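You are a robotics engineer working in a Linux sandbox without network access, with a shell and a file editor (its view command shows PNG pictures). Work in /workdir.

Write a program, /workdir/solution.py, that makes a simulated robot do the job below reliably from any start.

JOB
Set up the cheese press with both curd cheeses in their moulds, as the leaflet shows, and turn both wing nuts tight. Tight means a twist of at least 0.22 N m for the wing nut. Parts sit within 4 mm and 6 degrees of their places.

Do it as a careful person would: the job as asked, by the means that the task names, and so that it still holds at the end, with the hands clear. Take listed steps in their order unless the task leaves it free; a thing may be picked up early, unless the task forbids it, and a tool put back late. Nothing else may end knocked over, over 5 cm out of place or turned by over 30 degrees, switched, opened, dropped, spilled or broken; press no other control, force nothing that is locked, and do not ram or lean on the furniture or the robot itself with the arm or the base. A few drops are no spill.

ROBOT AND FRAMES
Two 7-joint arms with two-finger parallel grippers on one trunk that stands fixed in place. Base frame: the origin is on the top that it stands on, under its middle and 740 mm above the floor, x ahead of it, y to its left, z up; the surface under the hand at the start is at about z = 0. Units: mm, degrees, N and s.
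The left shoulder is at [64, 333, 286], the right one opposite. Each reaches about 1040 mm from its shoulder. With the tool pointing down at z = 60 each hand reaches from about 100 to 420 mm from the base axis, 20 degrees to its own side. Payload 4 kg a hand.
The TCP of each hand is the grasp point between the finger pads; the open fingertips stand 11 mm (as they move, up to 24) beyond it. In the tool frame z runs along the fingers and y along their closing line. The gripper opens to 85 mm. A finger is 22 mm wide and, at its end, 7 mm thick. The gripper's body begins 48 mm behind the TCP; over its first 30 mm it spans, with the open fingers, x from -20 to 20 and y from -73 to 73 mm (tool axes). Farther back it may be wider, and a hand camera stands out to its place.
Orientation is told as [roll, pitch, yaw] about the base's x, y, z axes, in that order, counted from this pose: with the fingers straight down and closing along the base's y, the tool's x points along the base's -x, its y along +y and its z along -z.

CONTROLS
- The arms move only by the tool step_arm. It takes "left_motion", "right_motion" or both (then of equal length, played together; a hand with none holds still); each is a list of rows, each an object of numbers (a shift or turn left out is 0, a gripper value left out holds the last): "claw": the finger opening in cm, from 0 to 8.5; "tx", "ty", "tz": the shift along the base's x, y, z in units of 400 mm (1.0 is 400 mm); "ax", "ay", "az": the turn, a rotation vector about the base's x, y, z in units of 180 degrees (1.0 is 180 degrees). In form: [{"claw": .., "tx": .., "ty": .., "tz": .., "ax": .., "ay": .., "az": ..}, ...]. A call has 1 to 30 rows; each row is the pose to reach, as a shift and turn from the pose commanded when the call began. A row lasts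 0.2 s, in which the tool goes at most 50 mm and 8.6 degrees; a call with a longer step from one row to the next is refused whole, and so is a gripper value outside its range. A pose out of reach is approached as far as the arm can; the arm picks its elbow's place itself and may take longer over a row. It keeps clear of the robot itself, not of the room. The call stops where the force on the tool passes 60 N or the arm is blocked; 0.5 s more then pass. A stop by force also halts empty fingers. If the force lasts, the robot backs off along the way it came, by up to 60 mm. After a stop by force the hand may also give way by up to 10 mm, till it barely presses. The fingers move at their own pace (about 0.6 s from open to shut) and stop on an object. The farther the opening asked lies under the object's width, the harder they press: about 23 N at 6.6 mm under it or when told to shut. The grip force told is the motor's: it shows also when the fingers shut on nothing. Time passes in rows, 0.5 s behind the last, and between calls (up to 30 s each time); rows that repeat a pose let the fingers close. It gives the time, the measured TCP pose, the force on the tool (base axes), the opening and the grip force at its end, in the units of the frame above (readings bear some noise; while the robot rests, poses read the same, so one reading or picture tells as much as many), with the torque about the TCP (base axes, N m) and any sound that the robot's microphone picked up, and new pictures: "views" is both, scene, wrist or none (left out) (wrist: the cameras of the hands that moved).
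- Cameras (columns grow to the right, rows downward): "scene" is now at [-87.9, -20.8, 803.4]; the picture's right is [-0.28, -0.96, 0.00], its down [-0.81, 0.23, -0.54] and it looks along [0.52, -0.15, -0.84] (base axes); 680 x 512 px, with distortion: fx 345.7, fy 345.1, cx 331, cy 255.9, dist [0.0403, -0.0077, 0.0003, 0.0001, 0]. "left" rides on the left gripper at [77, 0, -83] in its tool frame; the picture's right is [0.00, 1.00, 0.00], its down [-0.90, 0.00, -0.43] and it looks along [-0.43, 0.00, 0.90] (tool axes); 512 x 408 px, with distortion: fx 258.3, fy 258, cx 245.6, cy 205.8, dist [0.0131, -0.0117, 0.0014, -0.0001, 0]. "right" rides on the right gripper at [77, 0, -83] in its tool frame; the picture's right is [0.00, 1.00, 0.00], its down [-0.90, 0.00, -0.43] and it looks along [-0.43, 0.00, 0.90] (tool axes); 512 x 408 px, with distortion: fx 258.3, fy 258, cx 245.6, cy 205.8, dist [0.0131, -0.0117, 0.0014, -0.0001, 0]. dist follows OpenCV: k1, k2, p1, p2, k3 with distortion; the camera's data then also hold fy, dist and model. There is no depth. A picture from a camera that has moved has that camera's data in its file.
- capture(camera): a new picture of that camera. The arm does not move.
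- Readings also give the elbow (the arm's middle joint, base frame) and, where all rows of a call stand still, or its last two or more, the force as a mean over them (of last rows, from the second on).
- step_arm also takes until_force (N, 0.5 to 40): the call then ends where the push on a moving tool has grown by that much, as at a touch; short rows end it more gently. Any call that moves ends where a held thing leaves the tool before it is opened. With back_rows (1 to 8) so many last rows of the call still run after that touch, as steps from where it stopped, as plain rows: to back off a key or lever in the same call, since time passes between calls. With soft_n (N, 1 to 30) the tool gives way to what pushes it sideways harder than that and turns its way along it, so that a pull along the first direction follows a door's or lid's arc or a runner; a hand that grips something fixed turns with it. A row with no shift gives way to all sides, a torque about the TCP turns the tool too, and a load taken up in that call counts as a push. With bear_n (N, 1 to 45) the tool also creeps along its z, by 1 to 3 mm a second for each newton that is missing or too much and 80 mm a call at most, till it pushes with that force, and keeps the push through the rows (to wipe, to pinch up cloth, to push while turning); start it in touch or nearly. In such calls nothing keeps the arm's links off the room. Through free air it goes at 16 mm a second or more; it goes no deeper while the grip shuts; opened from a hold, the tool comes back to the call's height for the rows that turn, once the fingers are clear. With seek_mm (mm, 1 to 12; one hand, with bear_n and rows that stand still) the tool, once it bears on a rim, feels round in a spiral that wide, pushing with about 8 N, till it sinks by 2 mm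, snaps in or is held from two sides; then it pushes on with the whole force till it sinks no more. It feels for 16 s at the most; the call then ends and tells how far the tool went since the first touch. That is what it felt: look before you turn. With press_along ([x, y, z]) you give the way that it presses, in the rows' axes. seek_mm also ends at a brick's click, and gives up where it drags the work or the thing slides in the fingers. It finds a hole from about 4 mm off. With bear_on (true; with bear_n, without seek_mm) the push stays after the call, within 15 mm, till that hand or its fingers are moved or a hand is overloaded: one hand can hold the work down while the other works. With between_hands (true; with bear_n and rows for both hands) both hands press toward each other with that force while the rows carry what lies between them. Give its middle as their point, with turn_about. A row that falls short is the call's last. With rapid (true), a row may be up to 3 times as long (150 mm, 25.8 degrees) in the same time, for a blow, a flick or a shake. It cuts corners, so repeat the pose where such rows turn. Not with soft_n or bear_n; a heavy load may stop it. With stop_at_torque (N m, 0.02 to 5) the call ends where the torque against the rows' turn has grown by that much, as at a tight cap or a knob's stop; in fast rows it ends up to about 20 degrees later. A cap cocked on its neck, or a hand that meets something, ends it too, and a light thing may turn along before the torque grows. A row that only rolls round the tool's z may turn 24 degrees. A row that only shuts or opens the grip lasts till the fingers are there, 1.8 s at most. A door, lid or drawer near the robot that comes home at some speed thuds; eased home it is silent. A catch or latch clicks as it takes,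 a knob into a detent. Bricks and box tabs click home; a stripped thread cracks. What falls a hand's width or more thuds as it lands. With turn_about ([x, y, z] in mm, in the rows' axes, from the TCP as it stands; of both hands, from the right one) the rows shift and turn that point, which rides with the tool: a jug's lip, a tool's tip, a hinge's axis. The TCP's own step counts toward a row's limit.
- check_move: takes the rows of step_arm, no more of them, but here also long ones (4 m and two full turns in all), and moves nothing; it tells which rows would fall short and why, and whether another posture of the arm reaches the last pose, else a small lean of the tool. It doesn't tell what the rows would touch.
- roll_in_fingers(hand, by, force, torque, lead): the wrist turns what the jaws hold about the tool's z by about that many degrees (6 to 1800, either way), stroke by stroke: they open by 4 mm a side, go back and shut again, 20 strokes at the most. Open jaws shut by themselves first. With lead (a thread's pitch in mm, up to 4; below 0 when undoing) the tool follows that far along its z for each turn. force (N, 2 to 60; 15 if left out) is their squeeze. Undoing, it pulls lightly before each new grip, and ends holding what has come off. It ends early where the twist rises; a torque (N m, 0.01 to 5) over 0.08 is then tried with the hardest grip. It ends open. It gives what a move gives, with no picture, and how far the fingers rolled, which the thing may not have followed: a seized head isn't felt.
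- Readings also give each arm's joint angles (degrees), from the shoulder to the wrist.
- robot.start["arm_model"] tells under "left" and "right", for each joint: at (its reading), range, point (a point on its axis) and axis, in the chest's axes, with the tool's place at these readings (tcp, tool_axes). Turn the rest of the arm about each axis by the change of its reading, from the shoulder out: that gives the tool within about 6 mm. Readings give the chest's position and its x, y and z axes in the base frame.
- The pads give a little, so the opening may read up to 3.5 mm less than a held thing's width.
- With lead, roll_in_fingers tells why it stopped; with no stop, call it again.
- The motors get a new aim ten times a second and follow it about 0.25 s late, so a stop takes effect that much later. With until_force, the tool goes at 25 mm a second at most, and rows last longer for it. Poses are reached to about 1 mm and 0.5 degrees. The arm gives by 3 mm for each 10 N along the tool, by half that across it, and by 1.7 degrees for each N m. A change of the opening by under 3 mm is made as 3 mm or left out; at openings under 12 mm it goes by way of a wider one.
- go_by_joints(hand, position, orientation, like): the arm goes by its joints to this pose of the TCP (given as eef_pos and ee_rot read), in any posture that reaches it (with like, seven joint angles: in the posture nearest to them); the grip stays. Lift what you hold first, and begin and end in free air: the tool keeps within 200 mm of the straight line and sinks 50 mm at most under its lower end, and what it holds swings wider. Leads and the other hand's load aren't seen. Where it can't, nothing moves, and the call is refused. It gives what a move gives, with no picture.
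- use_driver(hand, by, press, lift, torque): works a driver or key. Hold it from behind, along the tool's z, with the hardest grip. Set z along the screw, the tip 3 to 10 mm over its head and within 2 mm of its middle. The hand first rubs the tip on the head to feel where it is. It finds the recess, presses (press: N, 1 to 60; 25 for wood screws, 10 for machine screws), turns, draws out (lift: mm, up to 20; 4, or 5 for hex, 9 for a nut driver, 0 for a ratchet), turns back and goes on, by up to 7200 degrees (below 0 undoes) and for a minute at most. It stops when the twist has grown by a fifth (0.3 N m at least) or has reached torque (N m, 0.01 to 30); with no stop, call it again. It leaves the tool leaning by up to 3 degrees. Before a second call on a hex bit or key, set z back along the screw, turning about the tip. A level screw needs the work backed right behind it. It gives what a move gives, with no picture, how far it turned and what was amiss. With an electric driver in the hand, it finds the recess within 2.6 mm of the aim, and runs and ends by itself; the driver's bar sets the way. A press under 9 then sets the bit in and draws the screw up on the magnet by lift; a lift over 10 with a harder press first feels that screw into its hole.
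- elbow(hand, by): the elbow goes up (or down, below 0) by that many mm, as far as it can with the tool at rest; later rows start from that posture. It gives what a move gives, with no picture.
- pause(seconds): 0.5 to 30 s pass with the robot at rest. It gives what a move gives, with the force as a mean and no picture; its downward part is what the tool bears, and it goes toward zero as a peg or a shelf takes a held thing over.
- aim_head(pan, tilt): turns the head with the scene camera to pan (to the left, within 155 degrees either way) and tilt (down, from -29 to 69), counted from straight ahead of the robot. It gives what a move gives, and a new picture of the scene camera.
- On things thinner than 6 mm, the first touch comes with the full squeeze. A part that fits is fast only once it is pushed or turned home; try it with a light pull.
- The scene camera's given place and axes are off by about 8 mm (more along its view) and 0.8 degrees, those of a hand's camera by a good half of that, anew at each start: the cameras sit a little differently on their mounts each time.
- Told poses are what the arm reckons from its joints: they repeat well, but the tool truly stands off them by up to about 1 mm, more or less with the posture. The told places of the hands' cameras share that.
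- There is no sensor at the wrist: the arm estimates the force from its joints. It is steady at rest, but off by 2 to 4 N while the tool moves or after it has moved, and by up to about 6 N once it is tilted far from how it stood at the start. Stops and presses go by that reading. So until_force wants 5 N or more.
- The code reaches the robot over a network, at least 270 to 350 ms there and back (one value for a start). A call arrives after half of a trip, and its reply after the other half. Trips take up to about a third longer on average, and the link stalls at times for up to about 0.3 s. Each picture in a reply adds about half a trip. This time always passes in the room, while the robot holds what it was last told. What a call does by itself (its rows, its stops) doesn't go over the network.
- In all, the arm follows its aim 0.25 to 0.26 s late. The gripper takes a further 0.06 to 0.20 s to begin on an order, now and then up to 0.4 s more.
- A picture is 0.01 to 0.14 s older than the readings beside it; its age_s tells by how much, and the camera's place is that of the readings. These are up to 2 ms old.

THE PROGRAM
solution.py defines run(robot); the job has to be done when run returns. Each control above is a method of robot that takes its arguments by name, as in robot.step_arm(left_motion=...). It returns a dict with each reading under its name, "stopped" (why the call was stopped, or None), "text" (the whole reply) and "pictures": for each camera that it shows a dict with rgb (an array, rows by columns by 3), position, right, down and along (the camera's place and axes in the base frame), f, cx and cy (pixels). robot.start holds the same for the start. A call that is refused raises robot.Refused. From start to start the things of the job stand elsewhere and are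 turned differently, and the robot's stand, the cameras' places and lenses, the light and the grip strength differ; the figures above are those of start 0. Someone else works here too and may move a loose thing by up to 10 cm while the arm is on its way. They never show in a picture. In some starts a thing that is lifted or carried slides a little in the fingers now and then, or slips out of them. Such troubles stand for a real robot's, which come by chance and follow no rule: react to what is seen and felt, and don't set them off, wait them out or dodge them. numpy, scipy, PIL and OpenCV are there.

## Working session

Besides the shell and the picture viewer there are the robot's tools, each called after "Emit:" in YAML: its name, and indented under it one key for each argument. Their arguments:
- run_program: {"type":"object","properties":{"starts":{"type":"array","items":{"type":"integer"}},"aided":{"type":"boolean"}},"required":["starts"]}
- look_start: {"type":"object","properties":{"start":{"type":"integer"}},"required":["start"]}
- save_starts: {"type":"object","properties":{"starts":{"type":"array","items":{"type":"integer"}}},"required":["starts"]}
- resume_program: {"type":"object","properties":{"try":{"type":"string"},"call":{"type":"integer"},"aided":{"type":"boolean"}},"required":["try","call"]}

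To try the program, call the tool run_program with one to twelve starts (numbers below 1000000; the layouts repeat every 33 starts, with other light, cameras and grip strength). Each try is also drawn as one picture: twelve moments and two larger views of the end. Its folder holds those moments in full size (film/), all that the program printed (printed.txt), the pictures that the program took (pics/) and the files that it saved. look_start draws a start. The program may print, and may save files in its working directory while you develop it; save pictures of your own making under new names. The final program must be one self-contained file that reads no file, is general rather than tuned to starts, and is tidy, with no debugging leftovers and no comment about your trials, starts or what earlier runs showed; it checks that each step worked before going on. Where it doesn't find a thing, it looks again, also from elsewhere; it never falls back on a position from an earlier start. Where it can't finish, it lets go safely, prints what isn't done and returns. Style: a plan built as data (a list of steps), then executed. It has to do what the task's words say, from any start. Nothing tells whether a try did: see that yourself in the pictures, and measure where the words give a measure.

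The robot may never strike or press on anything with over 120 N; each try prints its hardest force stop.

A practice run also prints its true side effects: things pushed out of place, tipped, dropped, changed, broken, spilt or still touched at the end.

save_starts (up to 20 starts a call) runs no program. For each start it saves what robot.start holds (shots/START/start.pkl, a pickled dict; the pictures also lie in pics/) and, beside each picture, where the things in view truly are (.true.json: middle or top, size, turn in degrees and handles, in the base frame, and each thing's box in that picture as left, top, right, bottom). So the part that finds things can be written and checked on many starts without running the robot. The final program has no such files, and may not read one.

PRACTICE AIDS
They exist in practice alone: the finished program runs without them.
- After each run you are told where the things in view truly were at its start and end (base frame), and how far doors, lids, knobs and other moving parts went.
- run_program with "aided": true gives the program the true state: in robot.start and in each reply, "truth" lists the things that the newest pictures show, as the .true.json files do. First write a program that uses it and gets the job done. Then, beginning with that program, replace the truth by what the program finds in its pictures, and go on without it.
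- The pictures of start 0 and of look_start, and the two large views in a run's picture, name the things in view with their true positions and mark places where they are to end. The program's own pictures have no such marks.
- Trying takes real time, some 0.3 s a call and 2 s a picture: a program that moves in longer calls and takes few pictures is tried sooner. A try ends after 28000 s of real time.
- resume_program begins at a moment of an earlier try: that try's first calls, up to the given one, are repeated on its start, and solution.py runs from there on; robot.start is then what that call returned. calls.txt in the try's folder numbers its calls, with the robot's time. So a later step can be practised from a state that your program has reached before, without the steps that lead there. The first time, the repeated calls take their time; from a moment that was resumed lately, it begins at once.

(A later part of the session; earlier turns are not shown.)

```bash
cd /workdir && mkdir -p dev v && cat > dev/common.py <<'E'
import json,pickle,numpy as np,cv2
def truth(s):
    return json.load(open(f'/workdir/shots/{s}/pics/000_scene.true.json'))['things']
def start(s):
    return pickle.load(open(f'/workdir/shots/{s}/start.pkl','rb'))
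E
cd dev && python3 -c "
from common import *
for s in range(33):
    T=truth(s); st=start(s)
    print(s, st['left_eef_pos'],st['left_ee_rot'], st['right_eef_pos'], st['head pan, tilt'], st['chest position'], len(T))
    print('   ', '; '.join('%s %s y%d t%d'%(t['name'].split()[-1],[int(x) for x in t['centre']],t['yaw'],t['tilt']) for t in T))
"
```

```text
0 [453.0, -78.9, 354.3] [0.0, 0.0, 0.1] [426.4, -460.2, 308.8] [-16.0, 57.5] [-0.2, -0.1, 285.7] 16
    base [284, -242, 80] y-159 t0; tray [393, 11, 9] y-1 t0; bar [517, -442, 8] y-89 t0; bar [462, -734, 6] y-177 t0; mould [549, -158, 24] y113 t0; cheese [634, -581, 17] y-65 t0; follower [496, 290, 14] y-142 t0; spring [436, -648, 12] y-138 t0; mould [388, 193, 24] y145 t0; cheese [297, -584, 23] y-82 t16; follower [681, 139, 14] y-91 t0; spring [577, -489, 12] y-123 t0; nut [568, 83, 9] y-77 t0; nut [710, 41, 9] y55 t0; board [289, -476, 5] y-67 t0; leaflet [746, -255, 133] y-89 t0
1 [441.6, 127.7, 274.8] [0.0, 0.0, 0.1] [473.3, -268.5, 298.6] [-2.0, 58.3] [0.0, -0.0, 285.8] 16
    base [497, 1, 80] y95 t0; tray [409, 259, 9] y-88 t0; bar [234, -42, 8] y108 t0; bar [594, -386, 6] y84 t0; mould [226, 335, 24] y51 t0; cheese [542, -198, 17] y-112 t0; follower [306, 241, 14] y31 t0; spring [459, -516, 12] y-177 t0; mould [566, 226, 24] y60 t0; cheese [400, -278, 27] y-50 t0; follower [352, 480, 14] y-55 t0; spring [430, -420, 12] y-14 t0; nut [549, 360, 9] y-86 t0; nut [352, 54, 9] y25 t0; board [425, -281, 5] y-94 t0; leaflet [737, -14, 133] y-91 t0
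2 [479.8, 419.2, 277.4] [0.0, 0.1, 0.1] [451.5, -86.9, 303.7] [-3.7, 62.9] [-0.2, 0.0, 285.7] 16
    base [313, 163, 80] y172 t0; tray [636, 292, 9] y-91 t0; bar [200, -200, 8] y43 t0; bar [246, -298, 6] y22 t0; mould [466, 0, 24] y-33 t0; cheese [409, -130, 17] y103 t0; follower [870, 306, 14] y-116 t0; spring [4, -237, 12] y57 t0; mould [475, 348, 24] y52 t0; cheese [176, 34, 17] y50 t0; follower [832, 412, 14] y31 t0; spring [-26, -141, 12] y7 t0; nut [756, 224, 9] y-22 t0; nut [717, 167, 9] y49 t0; leaflet [632, -142, 133] y-133 t0; board [202, -81, 5] y-135 t0
3 [539.0, 395.0, 285.9] [0.0, -0.1, -0.2] [455.3, -63.9, 248.0] [-4.2, 60.5] [-0.1, 0.1, 285.7] 16
    base [336, 140, 80] y139 t0; tray [499, 234, 9] y116 t0; bar [205, -204, 8] y-135 t0; bar [227, -280, 6] y-127 t0; mould [742, 104, 24] y77 t0; cheese [162, -128, 27] y127 t0; follower [679, 194, 14] y-32 t0; spring [277, 23, 12] y174 t0; mould [377, 384, 24] y-101 t0; cheese [365, -79, 17] y-112 t0; follower [553, 64, 14] y14 t0; spring [33, -210, 12] y-95 t0; nut [644, 344, 9] y-165 t0; nut [671, 271, 9] y-127 t0; leaflet [586, -161, 133] y-135 t0; board [206, -81, 5] y-144 t0
4 [450.6, 92.5, 282.1] [0.0, 0.0, 0.1] [459.7, -290.5, 251.3] [-9.3, 54.6] [-0.1, 0.2, 285.8] 15
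    base [354, -74, 80] y173 t0; tray [248, 177, 9] y6 t0; bar [392, -389, 8] y-88 t0; bar [447, -347, 6] y-90 t0; mould [457, 115, 24] y-23 t0; cheese [574, -395, 17] y-170 t0; follower [374, 275, 14] y-87 t0; spring [337, -590, 12] y36 t0; mould [517, 263, 24] y51 t0; cheese [258, -305, 23] y65 t17; follower [243, 383, 14] y38 t0; nut [209, 282, 9] y-115 t0; nut [481, 365, 9] y139 t0; board [300, -386, 5] y-100 t0; leaflet [632, -83, 133] y-94 t0
5 [462.8, 359.1, 251.2] [0.0, -0.1, -0.1] [536.2, -88.8, 256.0] [4.7, 61.5] [-0.0, -0.2, 285.6] 16
    base [333, 143, 80] y-143 t0; tray [491, 298, 9] y-42 t0; bar [207, -201, 8] y-136 t0; bar [412, -131, 6] y-123 t0; mould [651, 194, 24] y-78 t0; cheese [276, -291, 17] y-91 t0; follower [709, 380, 14] y3 t0; spring [401, -9, 12] y-139 t0; mould [559, 107, 24] y108 t0; cheese [46, -119, 17] y-167 t0; follower [535, 438, 14] y-107 t0; spring [95, 35, 12] y-165 t0; nut [459, 89, 9] y94 t0; nut [830, 306, 9] y-86 t0; leaflet [614, -148, 133] y-135 t0; board [202, -81, 5] y-135 t0
6 [539.7, 65.9, 299.1] [0.0, 0.0, 0.0] [455.6, -296.5, 276.1] [-5.9, 61.8] [-0.2, -0.0, 285.8] 16
    base [255, -47, 80] y138 t0; tray [180, 193, 9] y174 t0; bar [564, -392, 8] y-101 t0; bar [650, -409, 6] y-89 t0; mould [516, 36, 24] y-146 t0; cheese [293, -498, 17] y115 t0; follower [426, 324, 14] y-84 t0; spring [423, -427, 12] y126 t0; mould [522, 195, 24] y-60 t0; cheese [307, -377, 27] y56 t0; follower [502, 318, 14] y91 t0; spring [206, -281, 12] y3 t0; nut [487, -68, 9] y-79 t0; nut [344, 289, 9] y-54 t0; leaflet [688, 0, 133] y-87 t0; board [342, -331, 5] y-92 t0
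7 [531.6, 271.8, 257.7] [0.1, 0.0, 0.0] [428.7, -166.2, 283.4] [0.3, 61.0] [0.3, -0.1, 285.6] 16
    base [442, 77, 80] y-47 t0; tray [459, 358, 9] y119 t0; bar [232, -170, 8] y-133 t0; bar [202, -336, 6] y-146 t0; mould [562, 167, 24] y-146 t0; cheese [388, -148, 17] y-36 t0; follower [651, 210, 14] y-51 t0; spring [-9, -167, 12] y119 t0; mould [845, 124, 24] y179 t0; cheese [206, 31, 17] y-50 t0; follower [611, 454, 14] y79 t0; spring [99, 35, 12] y164 t0; nut [737, 63, 9] y-104 t0; nut [725, 334, 9] y17 t0; leaflet [584, -177, 133] y-134 t0; board [166, -117, 5] y-135 t0
8 [542.8, -17.0, 295.3] [0.0, 0.0, 0.0] [468.3, -556.7, 266.6] [-13.4, 49.1] [-0.0, 0.1, 285.8] 16
    base [365, -139, 80] y-125 t0; tray [305, 187, 9] y49 t0; bar [483, -439, 8] y-93 t0; bar [640, -565, 6] y-111 t0; mould [557, -238, 24] y-87 t0; cheese [586, -392, 17] y136 t0; follower [594, 295, 14] y-40 t0; spring [315, -563, 12] y62 t0; mould [672, 130, 24] y35 t0; cheese [359, -658, 17] y76 t0; follower [534, 193, 14] y-37 t0; spring [211, -370, 12] y9 t0; nut [584, -127, 9] y-33 t0; nut [508, 103, 9] y99 t0; board [400, -465, 5] y-90 t0; leaflet [740, -201, 133] y-89 t0
9 [433.7, 152.3, 336.3] [0.0, 0.0, 0.0] [459.7, -290.1, 309.8] [-5.1, 62.8] [0.1, 0.1, 285.9] 15
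    base [234, -110, 80] y-42 t0; tray [257, 97, 9] y177 t0; bar [379, -451, 8] y-91 t0; bar [600, -426, 6] y-112 t0; mould [467, 38, 24] y65 t0; follower [174, 380, 14] y8 t0; spring [148, -309, 12] y132 t0; mould [479, 240, 24] y-112 t0; cheese [474, -302, 17] y61 t0; follower [261, 254, 14] y48 t0; spring [164, -375, 12] y-158 t0; nut [529, 319, 9] y-73 t0; nut [486, -66, 9] y-158 t0; board [300, -365, 5] y-90 t0; leaflet [638, -69, 133] y-91 t0
10 [376.2, 7.9, 255.1] [0.0, -0.1, 0.0] [497.2, -437.1, 296.0] [-11.9, 63.6] [0.2, -0.0, 285.9] 15
    base [293, -167, 80] y-86 t0; tray [255, 110, 9] y-90 t0; bar [332, -446, 8] y-92 t0; bar [407, -301, 6] y91 t0; mould [441, -105, 24] y-69 t0; cheese [148, -171, 17] y-22 t0; follower [471, 332, 14] y-74 t0; mould [432, 180, 24] y-4 t0; cheese [423, -671, 17] y-129 t0; follower [144, 241, 14] y152 t0; spring [413, -475, 12] y-57 t0; nut [412, 41, 9] y6 t0; nut [125, 77, 9] y137 t0; leaflet [595, -125, 133] y-89 t0; board [250, -415, 5] y-90 t0
11 [533.9, 325.1, 276.1] [0.0, 0.1, 0.0] [443.5, -120.9, 295.4] [1.2, 66.8] [0.1, -0.0, 285.7] 16
    base [293, 99, 80] y-133 t0; tray [459, 290, 9] y-137 t0; bar [-76, 75, 8] y31 t0; bar [190, -277, 6] y121 t0; mould [209, 347, 24] y-43 t0; cheese [-36, -157, 17] y50 t0; follower [467, 428, 14] y-127 t0; spring [101, 90, 12] y133 t0; mould [576, 257, 24] y178 t0; cheese [93, -126, 27] y56 t0; follower [746, 199, 14] y-48 t0; spring [-74, -220, 12] y-42 t0; nut [473, 179, 9] y176 t0; nut [592, 389, 9] y-60 t0; leaflet [579, -34, 133] y-135 t0; board [105, -60, 5] y-134 t0
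12 [450.8, 92.1, 250.5] [-0.2, -0.1, 0.0] [421.2, -344.4, 327.4] [-10.7, 50.2] [0.2, -0.1, 285.8] 16
    base [342, -89, 80] y-172 t0; tray [430, 165, 9] y-92 t0; bar [484, -401, 8] y-92 t0; bar [555, -403, 6] y89 t0; mould [580, -76, 24] y-139 t0; cheese [705, -388, 17] y66 t0; follower [693, 281, 14] y-133 t0; spring [271, -311, 12] y-30 t0; mould [535, 180, 24] y104 t0; cheese [491, -627, 17] y149 t0; follower [670, 179, 14] y15 t0; spring [236, -427, 12] y176 t0; nut [339, 390, 9] y118 t0; nut [347, 190, 9] y-84 t0; board [400, -365, 5] y-90 t0; leaflet [750, -87, 133] y-92 t0
13 [540.6, 56.3, 345.9] [-0.2, 0.0, 0.2] [438.9, -452.0, 272.4] [-6.8, 61.6] [0.1, -0.1, 285.8] 16
    base [369, -129, 80] y-44 t0; tray [92, -134, 9] y150 t0; bar [339, -337, 8] y-27 t0; bar [762, -188, 6] y3 t0; mould [487, -63, 24] y16 t0; cheese [570, -239, 27] y2 t0; follower [53, 135, 14] y102 t0; spring [704, -512, 12] y39 t0; mould [174, 107, 24] y123 t0; cheese [538, -549, 17] y15 t0; follower [248, 200, 14] y129 t0; spring [604, -478, 12] y-171 t0; nut [331, 97, 9] y69 t0; nut [348, 251, 9] y-147 t0; leaflet [565, 105, 133] y-42 t0; board [598, -309, 5] y-51 t0
14 [368.6, 74.2, 335.1] [0.0, 0.0, 0.0] [520.0, -422.8, 323.4] [-3.8, 65.0] [0.1, -0.0, 285.7] 16
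    base [336, -103, 80] y42 t0; tray [170, 120, 9] y-48 t0; bar [639, -223, 8] y140 t0; bar [807, -154, 6] y-40 t0; mould [394, 136, 24] y-155 t0; cheese [645, -382, 17] y148 t0; follower [109, 9, 14] y-154 t0; spring [499, -430, 12] y-178 t0; mould [-67, 134, 24] y20 t0; cheese [382, -288, 17] y91 t0; follower [306, 321, 14] y-119 t0; spring [745, -205, 12] y9 t0; nut [266, 210, 9] y-102 t0; nut [543, 0, 9] y-142 t0; leaflet [577, 191, 133] y-47 t0; board [541, -258, 5] y-45 t0
15 [445.2, 114.2, 269.1] [0.0, 0.0, 0.0] [419.5, -344.7, 302.7] [1.6, 66.5] [0.1, -0.0, 285.8] 16
    base [360, -79, 80] y-170 t0; tray [395, 138, 9] y-91 t0; bar [484, -402, 8] y-92 t0; bar [554, -434, 6] y-87 t0; mould [541, 152, 24] y171 t0; cheese [664, -494, 17] y59 t0; follower [416, 344, 14] y-105 t0; spring [547, -247, 12] y-169 t0; mould [202, 75, 24] y44 t0; cheese [257, -237, 17] y90 t0; follower [593, 238, 14] y-51 t0; spring [610, -369, 12] y-167 t0; nut [575, -111, 9] y108 t0; nut [304, 86, 9] y60 t0; board [400, -365, 5] y-90 t0; leaflet [746, -59, 133] y-89 t0
16 [490.3, 235.3, 250.4] [0.0, -0.1, 0.0] [436.4, -145.1, 346.6] [10.5, 59.1] [-0.0, 0.0, 285.8] 16
    base [498, -111, 80] y150 t0; tray [234, -11, 9] y2 t0; bar [889, 83, 8] y-175 t0; bar [913, 163, 6] y178 t0; mould [37, 161, 24] y-12 t0; cheese [806, -125, 17] y-116 t0; follower [230, 98, 14] y31 t0; spring [686, -136, 12] y124 t0; mould [208, 280, 24] y-84 t0; cheese [628, 136, 17] y-16 t0; follower [430, 161, 14] y-55 t0; spring [597, 66, 12] y-109 t0; nut [294, 275, 9] y-46 t0; nut [275, -122, 9] y101 t0; leaflet [601, 332, 133] y-2 t0; board [765, 0, 5] y0 t0
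17 [537.8, 78.8, 325.5] [0.0, 0.0, 0.1] [416.4, -350.0, 290.2] [-12.9, 56.7] [0.0, -0.0, 285.8] 16
    base [399, -144, 80] y-90 t0; tray [374, 103, 9] y-4 t0; bar [548, -482, 8] y-77 t0; bar [519, -216, 6] y-84 t0; mould [349, 331, 24] y-4 t0; cheese [253, -573, 17] y-101 t0; follower [534, 169, 14] y-100 t0; spring [388, -632, 12] y82 t0; mould [559, 276, 24] y-38 t0; cheese [286, -378, 27] y173 t0; follower [354, 231, 14] y68 t0; spring [207, -154, 12] y8 t0; nut [193, 203, 9] y-172 t0; nut [495, 23, 9] y-9 t0; leaflet [664, -95, 133] y-92 t0; board [269, -432, 5] y-83 t0
18 [474.2, 265.2, 300.3] [0.1, 0.0, 0.0] [433.6, -152.7, 295.9] [5.5, 50.3] [0.0, 0.1, 286.0] 16
    base [462, -14, 80] y82 t0; tray [422, 266, 9] y-88 t0; bar [238, -18, 8] y98 t0; bar [567, -431, 6] y65 t0; mould [533, 451, 24] y80 t0; cheese [521, -220, 17] y107 t0; follower [224, 357, 14] y93 t0; spring [347, -387, 12] y-176 t0; mould [254, 199, 24] y-122 t0; cheese [428, -329, 27] y158 t0; follower [563, 234, 14] y-9 t0; spring [330, -151, 12] y-20 t0; nut [329, 468, 9] y39 t0; nut [709, 272, 9] y171 t0; board [400, -265, 5] y-90 t0; leaflet [708, -35, 133] y-97 t0
19 [376.1, 9.7, 261.0] [0.0, 0.0, 0.0] [443.8, -314.5, 290.4] [1.0, 63.4] [0.1, -0.1, 285.8] 16
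    base [240, -70, 80] y180 t0; tray [328, 148, 9] y86 t0; bar [425, -290, 8] y95 t0; bar [496, -391, 6] y-87 t0; mould [232, 300, 24] y38 t0; cheese [448, 4, 17] y-176 t0; follower [462, 365, 14] y-17 t0; spring [482, -83, 12] y-145 t0; mould [452, 269, 24] y97 t0; cheese [241, -446, 17] y-86 t0; follower [322, 437, 14] y169 t0; spring [501, -145, 12] y153 t0; nut [506, -17, 9] y-85 t0; nut [177, 129, 9] y76 t0; board [300, -265, 5] y-90 t0; leaflet [648, -96, 133] y-91 t0
20 [448.9, 99.9, 283.2] [0.0, 0.0, 0.1] [463.4, -284.5, 297.0] [-8.7, 59.1] [0.1, 0.0, 285.8] 16
    base [369, -110, 80] y50 t0; tray [346, 146, 9] y171 t0; bar [495, -400, 8] y-90 t0; bar [573, -208, 6] y76 t0; mould [566, 60, 24] y-123 t0; cheese [311, -379, 23] y-61 t16; follower [459, 273, 14] y107 t0; spring [551, -376, 12] y46 t0; mould [591, 223, 24] y79 t0; cheese [391, -543, 17] y-115 t0; follower [647, 345, 14] y150 t0; spring [573, -603, 12] y175 t0; nut [465, 370, 9] y61 t0; nut [211, 140, 9] y-71 t0; board [374, -389, 5] y-128 t0; leaflet [736, -96, 133] y-88 t0
21 [438.9, 136.7, 324.7] [0.0, 0.0, 0.0] [466.9, -278.9, 352.8] [-7.9, 57.5] [-0.1, 0.1, 285.8] 16
    base [375, -136, 80] y175 t0; tray [298, 205, 9] y0 t0; bar [295, -366, 8] y-106 t0; bar [545, -393, 6] y-101 t0; mould [469, 156, 24] y-78 t0; cheese [415, -432, 27] y-49 t0; follower [560, 297, 14] y137 t0; spring [445, -497, 12] y135 t0; mould [558, 20, 24] y152 t0; cheese [649, -434, 17] y-167 t0; follower [405, 19, 14] y147 t0; spring [401, -526, 12] y73 t0; nut [468, 264, 9] y-84 t0; nut [543, 181, 9] y139 t0; board [400, -365, 5] y-90 t0; leaflet [749, -74, 133] y-90 t0
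22 [542.7, 22.6, 326.2] [0.0, 0.0, 0.0] [483.9, -341.5, 243.5] [-18.0, 56.9] [0.0, 0.1, 285.7] 14
    base [384, -167, 80] y-90 t0; tray [173, 22, 9] y63 t0; bar [438, -474, 8] y-94 t0; bar [613, -434, 6] y136 t0; mould [511, -125, 24] y77 t0; follower [477, 32, 14] y73 t0; mould [512, 242, 24] y-132 t0; cheese [262, -191, 17] y-143 t0; follower [415, 173, 14] y-157 t0; spring [266, -450, 12] y132 t0; nut [176, 310, 9] y-55 t0; nut [377, 28, 9] y-106 t0; board [350, -415, 5] y-90 t0; leaflet [690, -95, 133] y-94 t0
23 [415.5, 196.9, 349.0] [0.0, 0.1, 0.0] [438.2, -138.4, 332.5] [-8.3, 61.6] [0.0, 0.1, 285.7] 16
    base [404, 49, 80] y-135 t0; tray [388, 308, 9] y-67 t0; bar [205, -198, 8] y-136 t0; bar [264, -231, 6] y-132 t0; mould [699, 384, 24] y-117 t0; cheese [177, -7, 27] y-17 t0; follower [532, 413, 14] y-155 t0; spring [200, -436, 12] y51 t0; mould [569, 173, 24] y-73 t0; cheese [293, -332, 17] y-46 t0; follower [807, 139, 14] y-125 t0; spring [30, -255, 12] y-51 t0; nut [245, 88, 9] y157 t0; nut [730, 36, 9] y-16 t0; leaflet [573, -177, 133] y-133 t0; board [153, -85, 5] y-106 t0
24 [478.4, 258.2, 265.4] [-0.1, 0.1, 0.0] [432.2, -157.7, 315.2] [-0.7, 65.7] [-0.2, -0.0, 286.0] 16
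    base [279, 119, 80] y147 t0; tray [408, 374, 9] y16 t0; bar [201, -209, 8] y-142 t0; bar [260, -293, 6] y-138 t0; mould [568, 64, 24] y13 t0; cheese [-89, -135, 17] y-102 t0; follower [613, 299, 14] y-55 t0; spring [28, -162, 12] y38 t0; mould [514, 256, 24] y-17 t0; cheese [125, -107, 27] y136 t0; follower [773, 281, 14] y-154 t0; spring [42, -215, 12] y140 t0; nut [770, 126, 9] y-57 t0; nut [839, 114, 9] y-151 t0; leaflet [624, -144, 133] y-133 t0; board [164, -96, 5] y-135 t0
25 [543.9, -7.0, 334.8] [0.0, 0.0, 0.1] [422.6, -443.6, 299.9] [-15.8, 63.4] [-0.1, -0.1, 285.7] 16
    base [385, -150, 80] y-90 t0; tray [127, -62, 9] y-77 t0; bar [444, -579, 8] y-85 t0; bar [199, -511, 6] y-86 t0; mould [469, 273, 24] y172 t0; cheese [361, -677, 17] y-36 t0; follower [313, 318, 14] y-63 t0; spring [276, -626, 12] y72 t0; mould [624, 83, 24] y-100 t0; cheese [339, -333, 27] y-167 t0; follower [477, 104, 14] y-44 t0; spring [470, -381, 12] y-156 t0; nut [180, 187, 9] y-62 t0; nut [486, -20, 9] y-101 t0; board [301, -417, 5] y-90 t0; leaflet [638, -214, 133] y-97 t0
26 [414.0, 352.0, 305.9] [0.0, 0.0, 0.0] [457.1, -48.1, 264.1] [8.1, 63.3] [-0.1, -0.1, 285.8] 16
    base [378, 117, 80] y-135 t0; tray [724, 339, 9] y-128 t0; bar [197, -162, 8] y41 t0; bar [251, -221, 6] y-146 t0; mould [429, 414, 24] y57 t0; cheese [435, -41, 17] y-101 t0; follower [388, 312, 14] y-79 t0; spring [-32, -191, 12] y-73 t0; mould [802, 152, 24] y-35 t0; cheese [123, -118, 27] y-115 t0; follower [529, 220, 14] y-135 t0; spring [223, 247, 12] y-59 t0; nut [612, 474, 9] y-95 t0; nut [518, 85, 9] y-37 t0; leaflet [592, -101, 133] y-134 t0; board [119, -58, 5] y-119 t0
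27 [451.8, 85.4, 287.8] [0.0, 0.0, 0.1] [447.8, -308.2, 270.7] [-7.0, 68.8] [0.0, 0.2, 285.9] 16
    base [271, -63, 80] y-11 t0; tray [370, 191, 9] y-99 t0; bar [433, -348, 8] y-91 t0; bar [527, -283, 6] y-96 t0; mould [503, 94, 24] y-50 t0; cheese [334, -280, 27] y10 t0; follower [622, 230, 14] y27 t0; spring [464, -525, 12] y145 t0; mould [188, 115, 24] y-30 t0; cheese [227, -373, 24] y-36 t20; follower [223, 232, 14] y105 t0; spring [578, -460, 12] y176 t0; nut [475, -18, 9] y46 t0; nut [473, 407, 9] y11 t0; board [301, -346, 5] y-119 t0; leaflet [686, -82, 133] y-93 t0
28 [445.4, 113.8, 284.5] [0.0, 0.0, 0.0] [463.1, -284.8, 257.4] [-9.2, 54.9] [0.1, 0.2, 285.8] 16
    base [493, -5, 80] y73 t0; tray [282, 84, 9] y-123 t0; bar [265, -412, 8] y74 t0; bar [643, -369, 6] y-60 t0; mould [516, 230, 24] y73 t0; cheese [287, -213, 17] y127 t0; follower [239, 244, 14] y23 t0; spring [449, -472, 12] y39 t0; mould [503, 352, 24] y-93 t0; cheese [444, -406, 17] y-105 t0; follower [609, 428, 14] y98 t0; spring [256, -104, 12] y50 t0; nut [562, 360, 9] y87 t0; nut [462, 475, 9] y98 t0; board [400, -265, 5] y-90 t0; leaflet [740, -8, 133] y-92 t0
29 [487.1, 240.9, 250.5] [0.0, 0.0, 0.0] [421.5, -183.3, 311.9] [-8.0, 65.0] [-0.1, 0.1, 285.8] 16
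    base [338, 149, 80] y-51 t0; tray [448, 311, 9] y147 t0; bar [250, -205, 8] y35 t0; bar [230, -370, 6] y56 t0; mould [724, 120, 24] y-170 t0; cheese [408, -91, 17] y-49 t0; follower [592, 321, 14] y-37 t0; spring [226, -6, 12] y166 t0; mould [592, 153, 24] y-3 t0; cheese [212, -99, 27] y-103 t0; follower [765, 286, 14] y-62 t0; spring [166, 42, 12] y-158 t0; nut [479, -6, 9] y85 t0; nut [566, 459, 9] y-49 t0; leaflet [570, -181, 133] y-142 t0; board [153, -110, 5] y-140 t0
30 [430.6, 159.2, 284.6] [0.0, 0.0, 0.0] [482.7, -249.7, 279.8] [4.3, 62.3] [0.1, -0.1, 285.8] 16
    base [247, -72, 80] y-18 t0; tray [460, 162, 9] y-58 t0; bar [447, -350, 8] y-90 t0; bar [500, -317, 6] y-87 t0; mould [479, -17, 24] y-11 t0; cheese [350, -333, 27] y102 t0; follower [281, 302, 14] y-125 t0; spring [486, -501, 12] y-49 t0; mould [388, 308, 24] y73 t0; cheese [221, -270, 17] y61 t0; follower [193, 401, 14] y136 t0; spring [270, -397, 12] y127 t0; nut [569, 299, 9] y21 t0; nut [285, 155, 9] y140 t0; board [350, -315, 5] y-90 t0; leaflet [679, -29, 133] y-92 t0
31 [468.3, 276.6, 324.0] [0.0, -0.1, 0.0] [451.3, -87.3, 295.4] [3.8, 61.7] [-0.0, -0.2, 285.8] 16
    base [378, 117, 80] y-135 t0; tray [501, 385, 9] y-117 t0; bar [202, -109, 8] y-132 t0; bar [326, -113, 6] y51 t0; mould [557, 230, 24] y118 t0; cheese [119, 35, 22] y-42 t15; follower [708, 181, 14] y-41 t0; spring [208, -265, 12] y160 t0; mould [366, 309, 24] y-56 t0; cheese [68, -132, 22] y-146 t15; follower [748, 364, 14] y64 t0; spring [18, -194, 12] y-88 t0; nut [250, 212, 9] y153 t0; nut [552, 73, 9] y10 t0; leaflet [572, -130, 133] y-138 t0; board [129, -46, 5] y-131 t0
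32 [448.7, 100.1, 277.7] [0.0, 0.0, 0.0] [536.0, -389.3, 254.0] [-11.3, 68.5] [-0.2, 0.1, 286.0] 16
    base [377, -166, 80] y-95 t0; tray [151, 123, 9] y33 t0; bar [457, -452, 8] y-90 t0; bar [525, -533, 6] y86 t0; mould [517, -95, 24] y-61 t0; cheese [190, -135, 17] y-22 t0; follower [324, 376, 14] y-143 t0; spring [190, -427, 12] y-7 t0; mould [506, 319, 24] y153 t0; cheese [243, -266, 17] y-127 t0; follower [402, 138, 14] y23 t0; spring [262, -405, 12] y129 t0; nut [485, 148, 9] y123 t0; nut [365, 44, 9] y-117 t0; board [350, -415, 5] y-90 t0; leaflet [679, -150, 133] y-90 t0
```

```bash
cd /workdir/dev && python3 -c "
from common import *
ims=[cv2.imread(f'../shots/{s}/pics/000_scene.png') for s in range(1,7)]
cv2.imwrite('../v/a.png',np.vstack([np.hstack(ims[:3]),np.hstack(ims[3:])]))
im=cv2.imread('../shots/0/pics/000_scene.png')
cv2.imwrite('../v/b.png',cv2.resize(im[50:210,230:410],None,fx=6,fy=6,interpolation=cv2.INTER_CUBIC))
"
```

```text
(no output)
```

View /workdir/v/a.png

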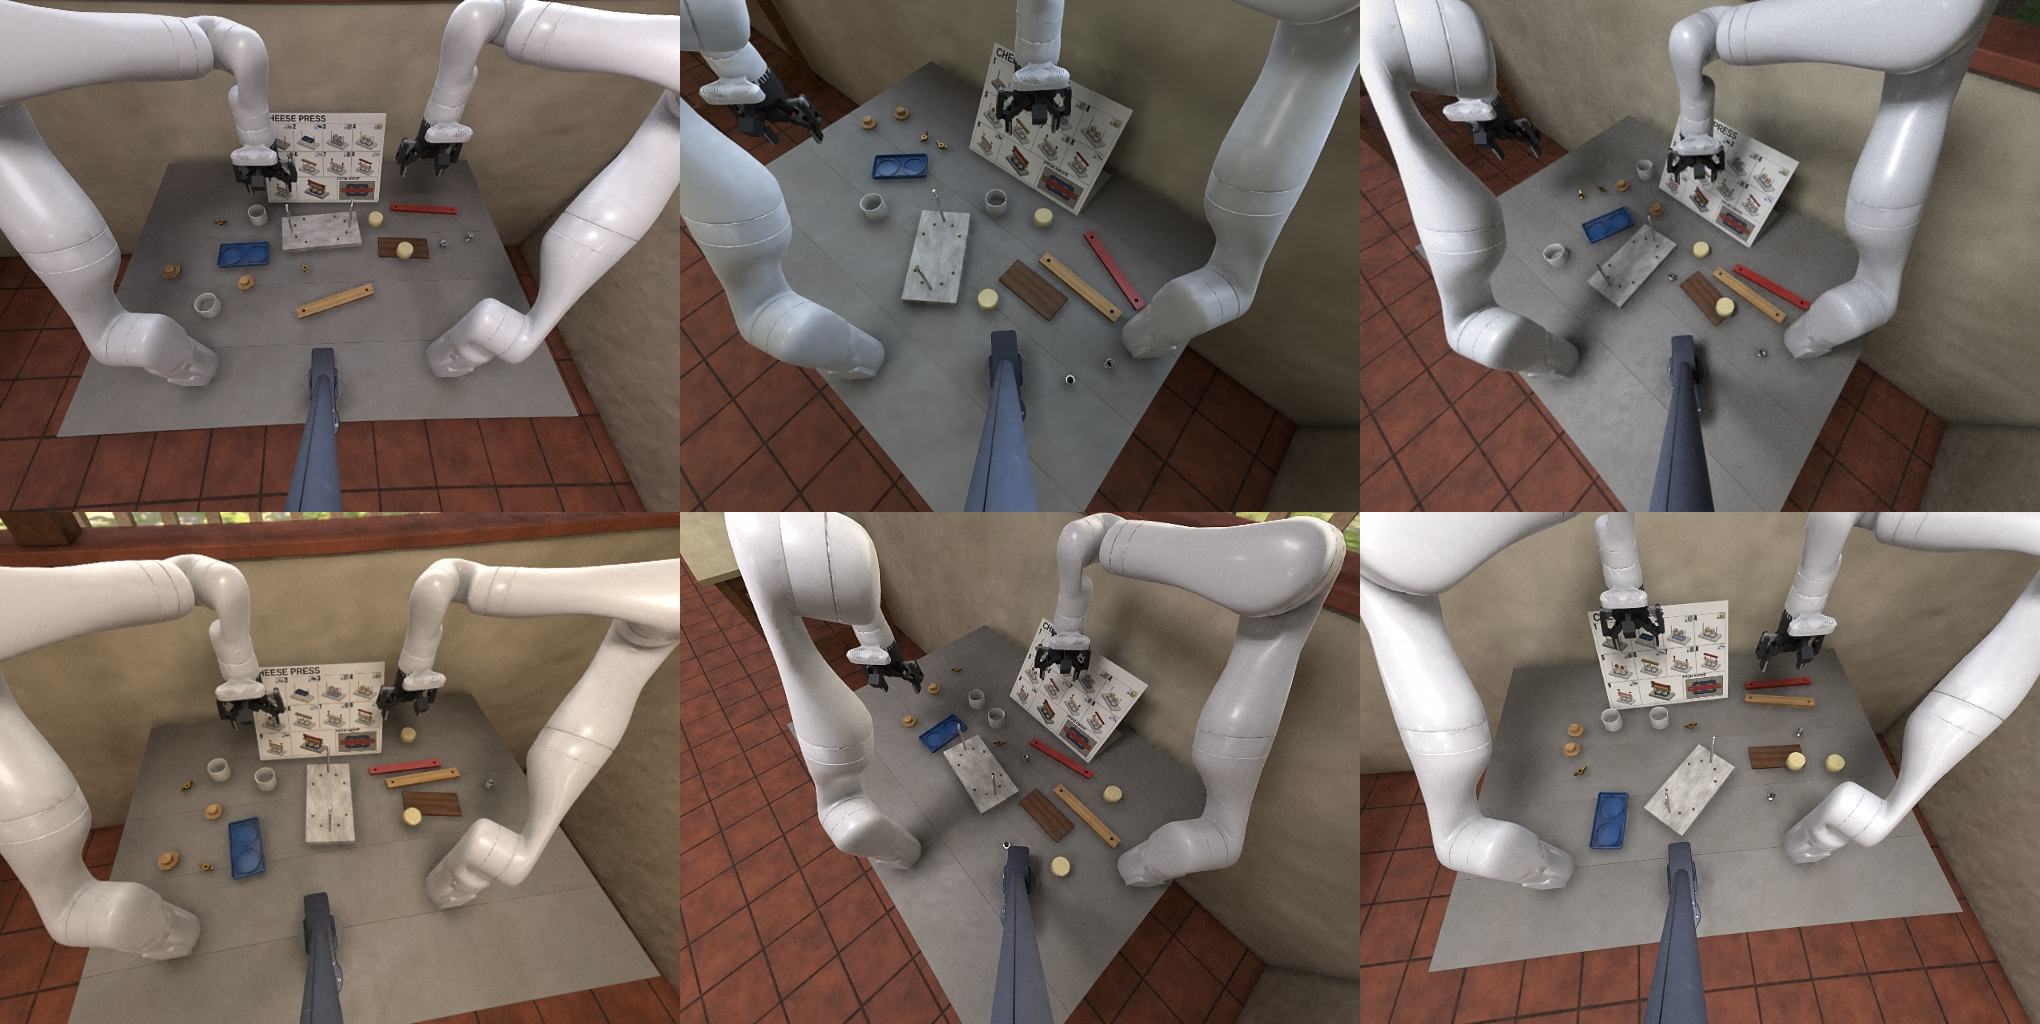

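```bash
cd /workdir && cat > dev/explore_lib.py <<'E'
import numpy as np, json, pickle
from scipy.spatial.transform import Rotation as Rot
R0=np.diag([-1.,1,-1])
def rpy(r): return Rot.from_euler('xyz',r,degrees=True)
class B:
    def __init__(s,robot): s.r=robot; s.s=robot.start
    def pos(s,h): return np.array(s.s[h+'_eef_pos'])
    def rot(s,h): return rpy(s.s[h+'_ee_rot'])
    def move(s,h,p,r=None,claw=None,step=45,astep=8,**kw):
        p=np.array(p,float)
        while True:
            d=p-s.pos(h); rv=np.zeros(3) if r is None else (rpy(r)*s.rot(h).inv()).as_rotvec(degrees=True)
            n=max(1,int(np.ceil(max(np.linalg.norm(d)/step,np.linalg.norm(rv)/astep))))
            rows=[]
            for i in range(1,min(n,30)+1):
                f=i/n
                row=dict(zip(('tx','ty','tz','ax','ay','az'),map(float,list(d*f/400)+list(rv*f/180))))
                if claw is not None: row['claw']=claw/10
                rows.append(row)
            s.s=s.r.step_arm(**{h+'_motion':rows},**kw)
            if n<=30 or s.s['stopped']: break
        print('move',h,p.round(1),r,'->',s.pos(h),s.s[h+'_ee_rot'],s.s[h+'_joint angles'],'F',s.s[h+'_ft_force'],'w',s.s[h+'_width'],s.s['stopped'])
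        return s.s
E
cat dev/explore_lib.py > solution.py; cat >> solution.py <<'E'
def run(robot):
    b=B(robot)
    print([m for m in dir(robot) if not m.startswith('_')])
    b.move('left',[400,200,350])
    print(b.s['text'])
    b.move('right',[500,-255,330],[0,-20,0])
    r=robot.capture(camera='right'); print(r.keys()); print(r['text'])
    for y in (-380,-255,-130):
        b.move('right',[600,y,280],[0,-25,0]); robot.capture(camera='right')
        b.move('right',[590,y,200],[0,-25,0]); robot.capture(camera='right')
        b.move('right',[590,y,280],[0,-25,0])
    b.move('right',[450,-255,330],[0,0,0])
    r=robot.aim_head(pan=-16,tilt=45); print(r['text'])
E
```

```text
(no output)
```

Emit:
run_program:
  starts: [0]
  aided: true

```text
start 0: the program ran to its end; ended at 23 s after 20 calls; force stops 0; side effects: none; picture: runs/003_start0/film.png
truly, at the start (base frame, mm): cheese press base middle [284.0, -242.0, 80.0], turned -159.0 degrees; whey tray middle [393.0, 11.0, 9.0], turned -1.0 degrees; wooden press bar middle [517.0, -442.0, 8.0], turned -89.0 degrees; red top bar middle [462.0, -734.0, 6.0], turned -177.0 degrees; cheese mould middle [549.0, -158.0, 24.0], turned 113.0 degrees; curd cheese middle [634.0, -581.0, 17.0], turned -65.0 degrees; wooden follower middle [496.0, 290.0, 14.0], turned -142.0 degrees; press spring middle [436.0, -648.0, 12.0], turned -138.0 degrees; cheese mould middle [388.0, 193.0, 24.0], turned 145.0 degrees; curd cheese middle [297.0, -584.0, 23.0], turned -82.0 degrees; wooden follower middle [681.0, 139.0, 14.0], turned -91.0 degrees; press spring middle [577.0, -489.0, 12.0], turned -123.0 degrees; wing nut middle [568.0, 83.0, 9.0], turned -77.0 degrees; wing nut middle [710.0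, 41.0, 9.0], turned 55.0 degrees; curd board middle [289.0, -476.0, 5.0], turned -67.0 degrees; cheese press leaflet middle [746.0, -255.0, 133.0], turned -89.0 degrees
truly, at the end (base frame, mm): cheese press base middle [284.0, -242.0, 80.0], turned -159.0 degrees; whey tray middle [393.0, 11.0, 9.0], turned -1.0 degrees; wooden press bar middle [517.0, -442.0, 8.0], turned -89.0 degrees; red top bar middle [462.0, -734.0, 6.0], turned -177.0 degrees; cheese mould middle [549.0, -158.0, 24.0], turned 113.0 degrees; curd cheese middle [634.0, -581.0, 17.0], turned -65.0 degrees; wooden follower middle [496.0, 290.0, 14.0], turned -142.0 degrees; press spring middle [436.0, -648.0, 12.0], turned -138.0 degrees; cheese mould middle [388.0, 193.0, 24.0], turned 145.0 degrees; curd cheese middle [297.0, -584.0, 23.0], turned -82.0 degrees; wooden follower middle [681.0, 139.0, 14.0], turned -91.0 degrees; press spring middle [577.0, -489.0, 12.0], turned -123.0 degrees; wing nut middle [568.0, 83.0, 9.0], turned -77.0 degrees; wing nut middle [710.0, 41.0, 9.0], turned 55.0 degrees; cheese press leaflet middle [746.0, -255.0, 133.0], turned -89.0 degrees; curd board middle [289.0, -476.0, 5.0], turned -67.0 degrees
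20.0, -0.2] [79.1, 12.2, 80.5, 101.8, -13.7, 56.5, -175.6] F [-1.6, 0.3, -2.9] w 85.3 None
dict_keys(['stopped', 'text', 'taken', 'truth', 'pictures'])
taken
move right [ 600. -380.  280.] [0, -25, 0] -> [ 601.4 -380.3  279.9] [0.2, -24.9, 0.3] [34.3, 24.5, 59.8, 97.7, -39.0, 50.4, -140.5] F [-0.2, -0.4, -3.1] w 85.3 None
move right [ 590. -380.  200.] [0, -25, 0] -> [ 589.1 -380.7  200.2] [0.2, -25.0, -0.3] [29.4, 27.9, 52.2, 108.2, -49.2, 38.0, -129.9] F [0.4, 0.3, -1.9] w 85.3 None
move right [ 590. -380.  280.] [0, -25, 0] -> [ 589.4 -378.9  280. ] [-0.3, -25.0, 0.0] [36.6, 22.9, 60.9, 99.9, -37.1, 48.8, -141.9] F [-0.3, 0.2, -4.2] w 85.3 None
move right [ 600. -255.  280.] [0, -25, 0] -> [ 601.2 -254.9  279.7] [-0.4, -25.1, 0.3] [53.9, 26.6, 63.9, 97.3, -33.5, 48.1, -159.9] F [-0.7, 0.6, -1.9] w 85.3 None
move right [ 590. -255.  200.] [0, -25, 0] -> [ 589.8 -255.4  199.7] [0.4, -25.2, 0.0] [48.6, 29.5, 55.3, 107.7, -43.2, 34.9, -150.5] F [-0.6, -0.6, -2.3] w 85.3 None
move right [ 590. -255.  280.] [0, -25, 0] -> [ 589.6 -254.8  280.4] [0.1, -24.8, -0.3] [55.7, 25.2, 65.0, 99.0, -32.6, 47.6, -160.6] F [-0.5, -0.5, -3.1] w 85.3 None
move right [ 600. -130.  280.] [0, -25, 0] -> [ 600.4 -129.5  279.7] [0.0, -24.9, 0.1] [69.6, 38.8, 76.6, 89.9, -43.0, 57.2, -168.2] F [1.6, -1.1, -2.8] w 85.3 None
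move right [ 590. -130.  200.] [0, -25, 0] -> [ 589.8 -130.6  199.9] [-0.1, -25.2, 0.2] [68.8, 41.8, 70.3, 100.3, -50.2, 44.9, -162.0] F [0.0, -1.2, -3.1] w 85.3 None
move right [ 590. -130.  280.] [0, -25, 0] -> [ 589.5 -130.1  280.2] [0.1, -25.0, -0.3] [71.6, 37.7, 77.4, 91.9, -42.0, 56.3, -168.9] F [-1.0, 0.0, -3.7] w 85.3 None
move right [ 450. -255.  330.] [0, 0, 0] -> [ 450.8 -254.9  330.5] [0.2, -0.1, 0.3] [64.5, 25.1, 81.0, 90.1, -25.1, 86.1, -162.3] F [0.4, 1.5, -1.4] w 85.3 None
time: 23.2
left_eef_pos: [400.4, 198.7, 349.8]
left_ee_rot: [0.0, 0.0, 0.0]
left_ft_force: [1.5, -1.3, 3.7]
left_moment: [0.44, 0.26, -0.23]
left_width: 85.3
left_grasp_force: 0.0
left_joint angles: [33.1, 7.1, 14.1, 91.1, -1.7, 82.0, 161.1]
left_elbow: [107.9, 305.0, 703.0]
right_eef_pos: [450.6, -254.7, 330.2]
right_ee_rot: [0.1, 0.2, 0.3]
right_ft_force: [0.1, 1.5, -1.5]
right_moment: [-0.02, 0.25, -0.04]
right_width: 85.3
right_grasp_force: 0.0
right_joint angles: [64.2, 25.4, 80.8, 89.9, -25.1, 86.4, -162.3]
right_elbow: [150.8, -166.8, 663.1]
chest position: [-0.2, -0.1, 285.7]
chest axes: [[1.0, 0.0, 0.0], [0.0, 1.0, 0.0], [0.0, 0.0, 1.0]]
head pan, tilt: [-16.0, 45.1]
```

```bash
cd /workdir && ls -R runs/003_start0 | head -70; head -30 runs/003_start0/printed.txt; cat runs/003_start0/calls.txt | cut -c1-200
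```

```text
runs/003_start0:
calls.txt
film
film.png
pics
printed.txt
solution.py

runs/003_start0/film:
00_0s.png
01_5s.png
02_5s.png
03_10s.png
04_10s.png
05_17s.png
06_17s.png
07_22s.png
08_22s.png
09_23s.png
10_23s.png
11_23s.png

runs/003_start0/pics:
000_left.json
000_left.png
000_right.json
000_right.png
000_scene.json
000_scene.png
004_right.json
004_right.png
006_right.json
006_right.png
008_right.json
008_right.png
012_right.json
012_right.png
014_right.json
014_right.png
018_right.json
018_right.png
020_right.json
020_right.png
024_scene.json
024_scene.png
['Refused', 'start']
move left [400. 200. 350.] None -> [400.4 198.6 349.8] [0.0, 0.0, 0.0] [33.1, 7.1, 14.2, 91.1, -1.7, 82.0, 161.1] F [1.4, -1.4, 3.8] w 85.3 None
time: 2.8
left_eef_pos: [400.4, 198.6, 349.8]
left_ee_rot: [0.0, 0.0, 0.0]
left_ft_force: [1.4, -1.4, 3.8]
left_moment: [0.47, 0.25, -0.22]
left_width: 85.3
left_grasp_force: 0.0
left_joint angles: [33.1, 7.1, 14.2, 91.1, -1.7, 82.0, 161.1]
left_elbow: [108.0, 305.0, 702.9]
right_eef_pos: [426.4, -460.2, 308.8]
right_ee_rot: [0.0, 0.0, 0.0]
right_ft_force: [0.4, -0.3, -0.5]
right_moment: [0.1, 0.12, -0.02]
right_width: 85.3
right_grasp_force: 0.0
right_joint angles: [25.9, 16.4, 60.1, 94.5, -14.6, 77.4, -143.6]
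right_elbow: [175.9, -283.2, 688.0]
left joints allow a turn about the tool's z of: [10.0, -340.0]
chest position: [-0.2, -0.1, 285.7]
chest axes: [[1.0, 0.0, 0.0], [0.0, 1.0, 0.0], [0.0, 0.0, 1.0]]
head pan, tilt: [-16.0, 57.5]
move right [ 500. -255.  330.] [0, -20, 0] -> [ 499.2 -255.2  330.1] [-0.2, -20.0, -0.2] [79.1, 12.2, 80.5, 101.8, -13.7, 56.5, -175.6] F [-1.6, 0.3, -2.9] w 85.3 None
dict_keys(['stopped', 'text', 'taken', 'truth', 'pictures'])
taken
move right [ 600. -380.  280.] [0, -25, 0] -> [ 601.4 -380.3  279.9] [0.2, -24.9, 0.3] [34.3, 24.5, 59.8, 97.7, -39.0, 50.4, -140.5] F [-0.2, -0.4, -3.1] w 85.3 None
move right [ 590. -380.  200.] [0, -25, 0] -> [ 589.1 -380.7  200.2] [0.2, -25.0, -0.3] [29.4, 27.9, 52.2, 108.2, -49.2, 38.0, -129.9] F [0.4, 0.3, -1.9] w 85.3 None
move right [ 590. -380.  280.] [0, -25, 0] -> [ 589.4 -378.9  280. ] [-0.3, -25.0, 0.0] [36.6, 22.9, 60.9, 99.9, -37.1, 48.8, -141.9] F [-0.3, 0.2, -4.2] w 85.3 None
move right [ 600. -255.  280.] [0, -25, 0] -> [ 601.2 -254.9  279.7] [-0.4, -25.1, 0.3] [53.9, 26.6, 63.9, 97.3, -33.5, 48.1, -159.9] F [-0.7, 0.6, -1.9] w 85.3 None
1 2.8 s step_arm
2 5.0 s step_arm
3 5.3 s capture
4 7.1 s step_arm
5 7.4 s capture
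6 8.7 s step_arm
7 9.0 s capture
8 10.3 s step_arm
9 11.7 s step_arm
10 12.0 s capture
11 13.3 s step_arm
12 13.6 s capture
13 14.9 s step_arm
14 16.6 s step_arm
15 16.9 s capture
16 18.2 s step_arm
17 18.5 s capture
18 20.0 s step_arm
19 21.8 s step_arm
20 23.2 s aim_head
```

View /workdir/runs/003_start0/film.png

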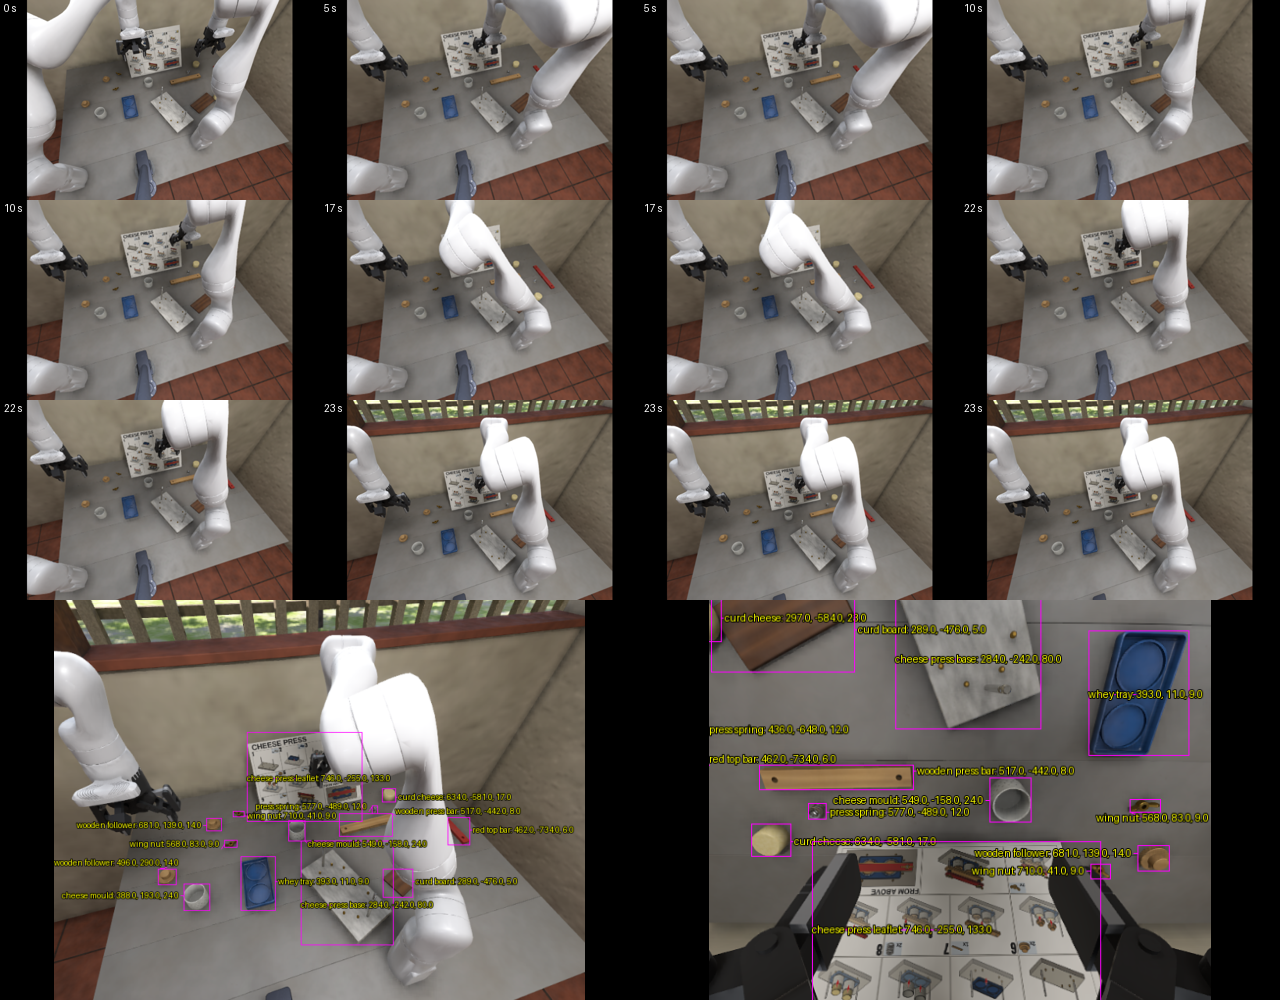

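```bash
cd /workdir/runs/003_start0/pics && python3 -c "
import cv2,numpy as np
ims=[cv2.resize(cv2.imread(f'{n}_right.png')[::-1,::-1],None,fx=1.3,fy=1.3,interpolation=cv2.INTER_CUBIC) for n in ('018','012','006','020','014','008')]
cv2.imwrite('/workdir/v/a.png',np.vstack([np.hstack(ims[:3]),np.hstack(ims[3:])]))
"
```

```text
(no output)
```

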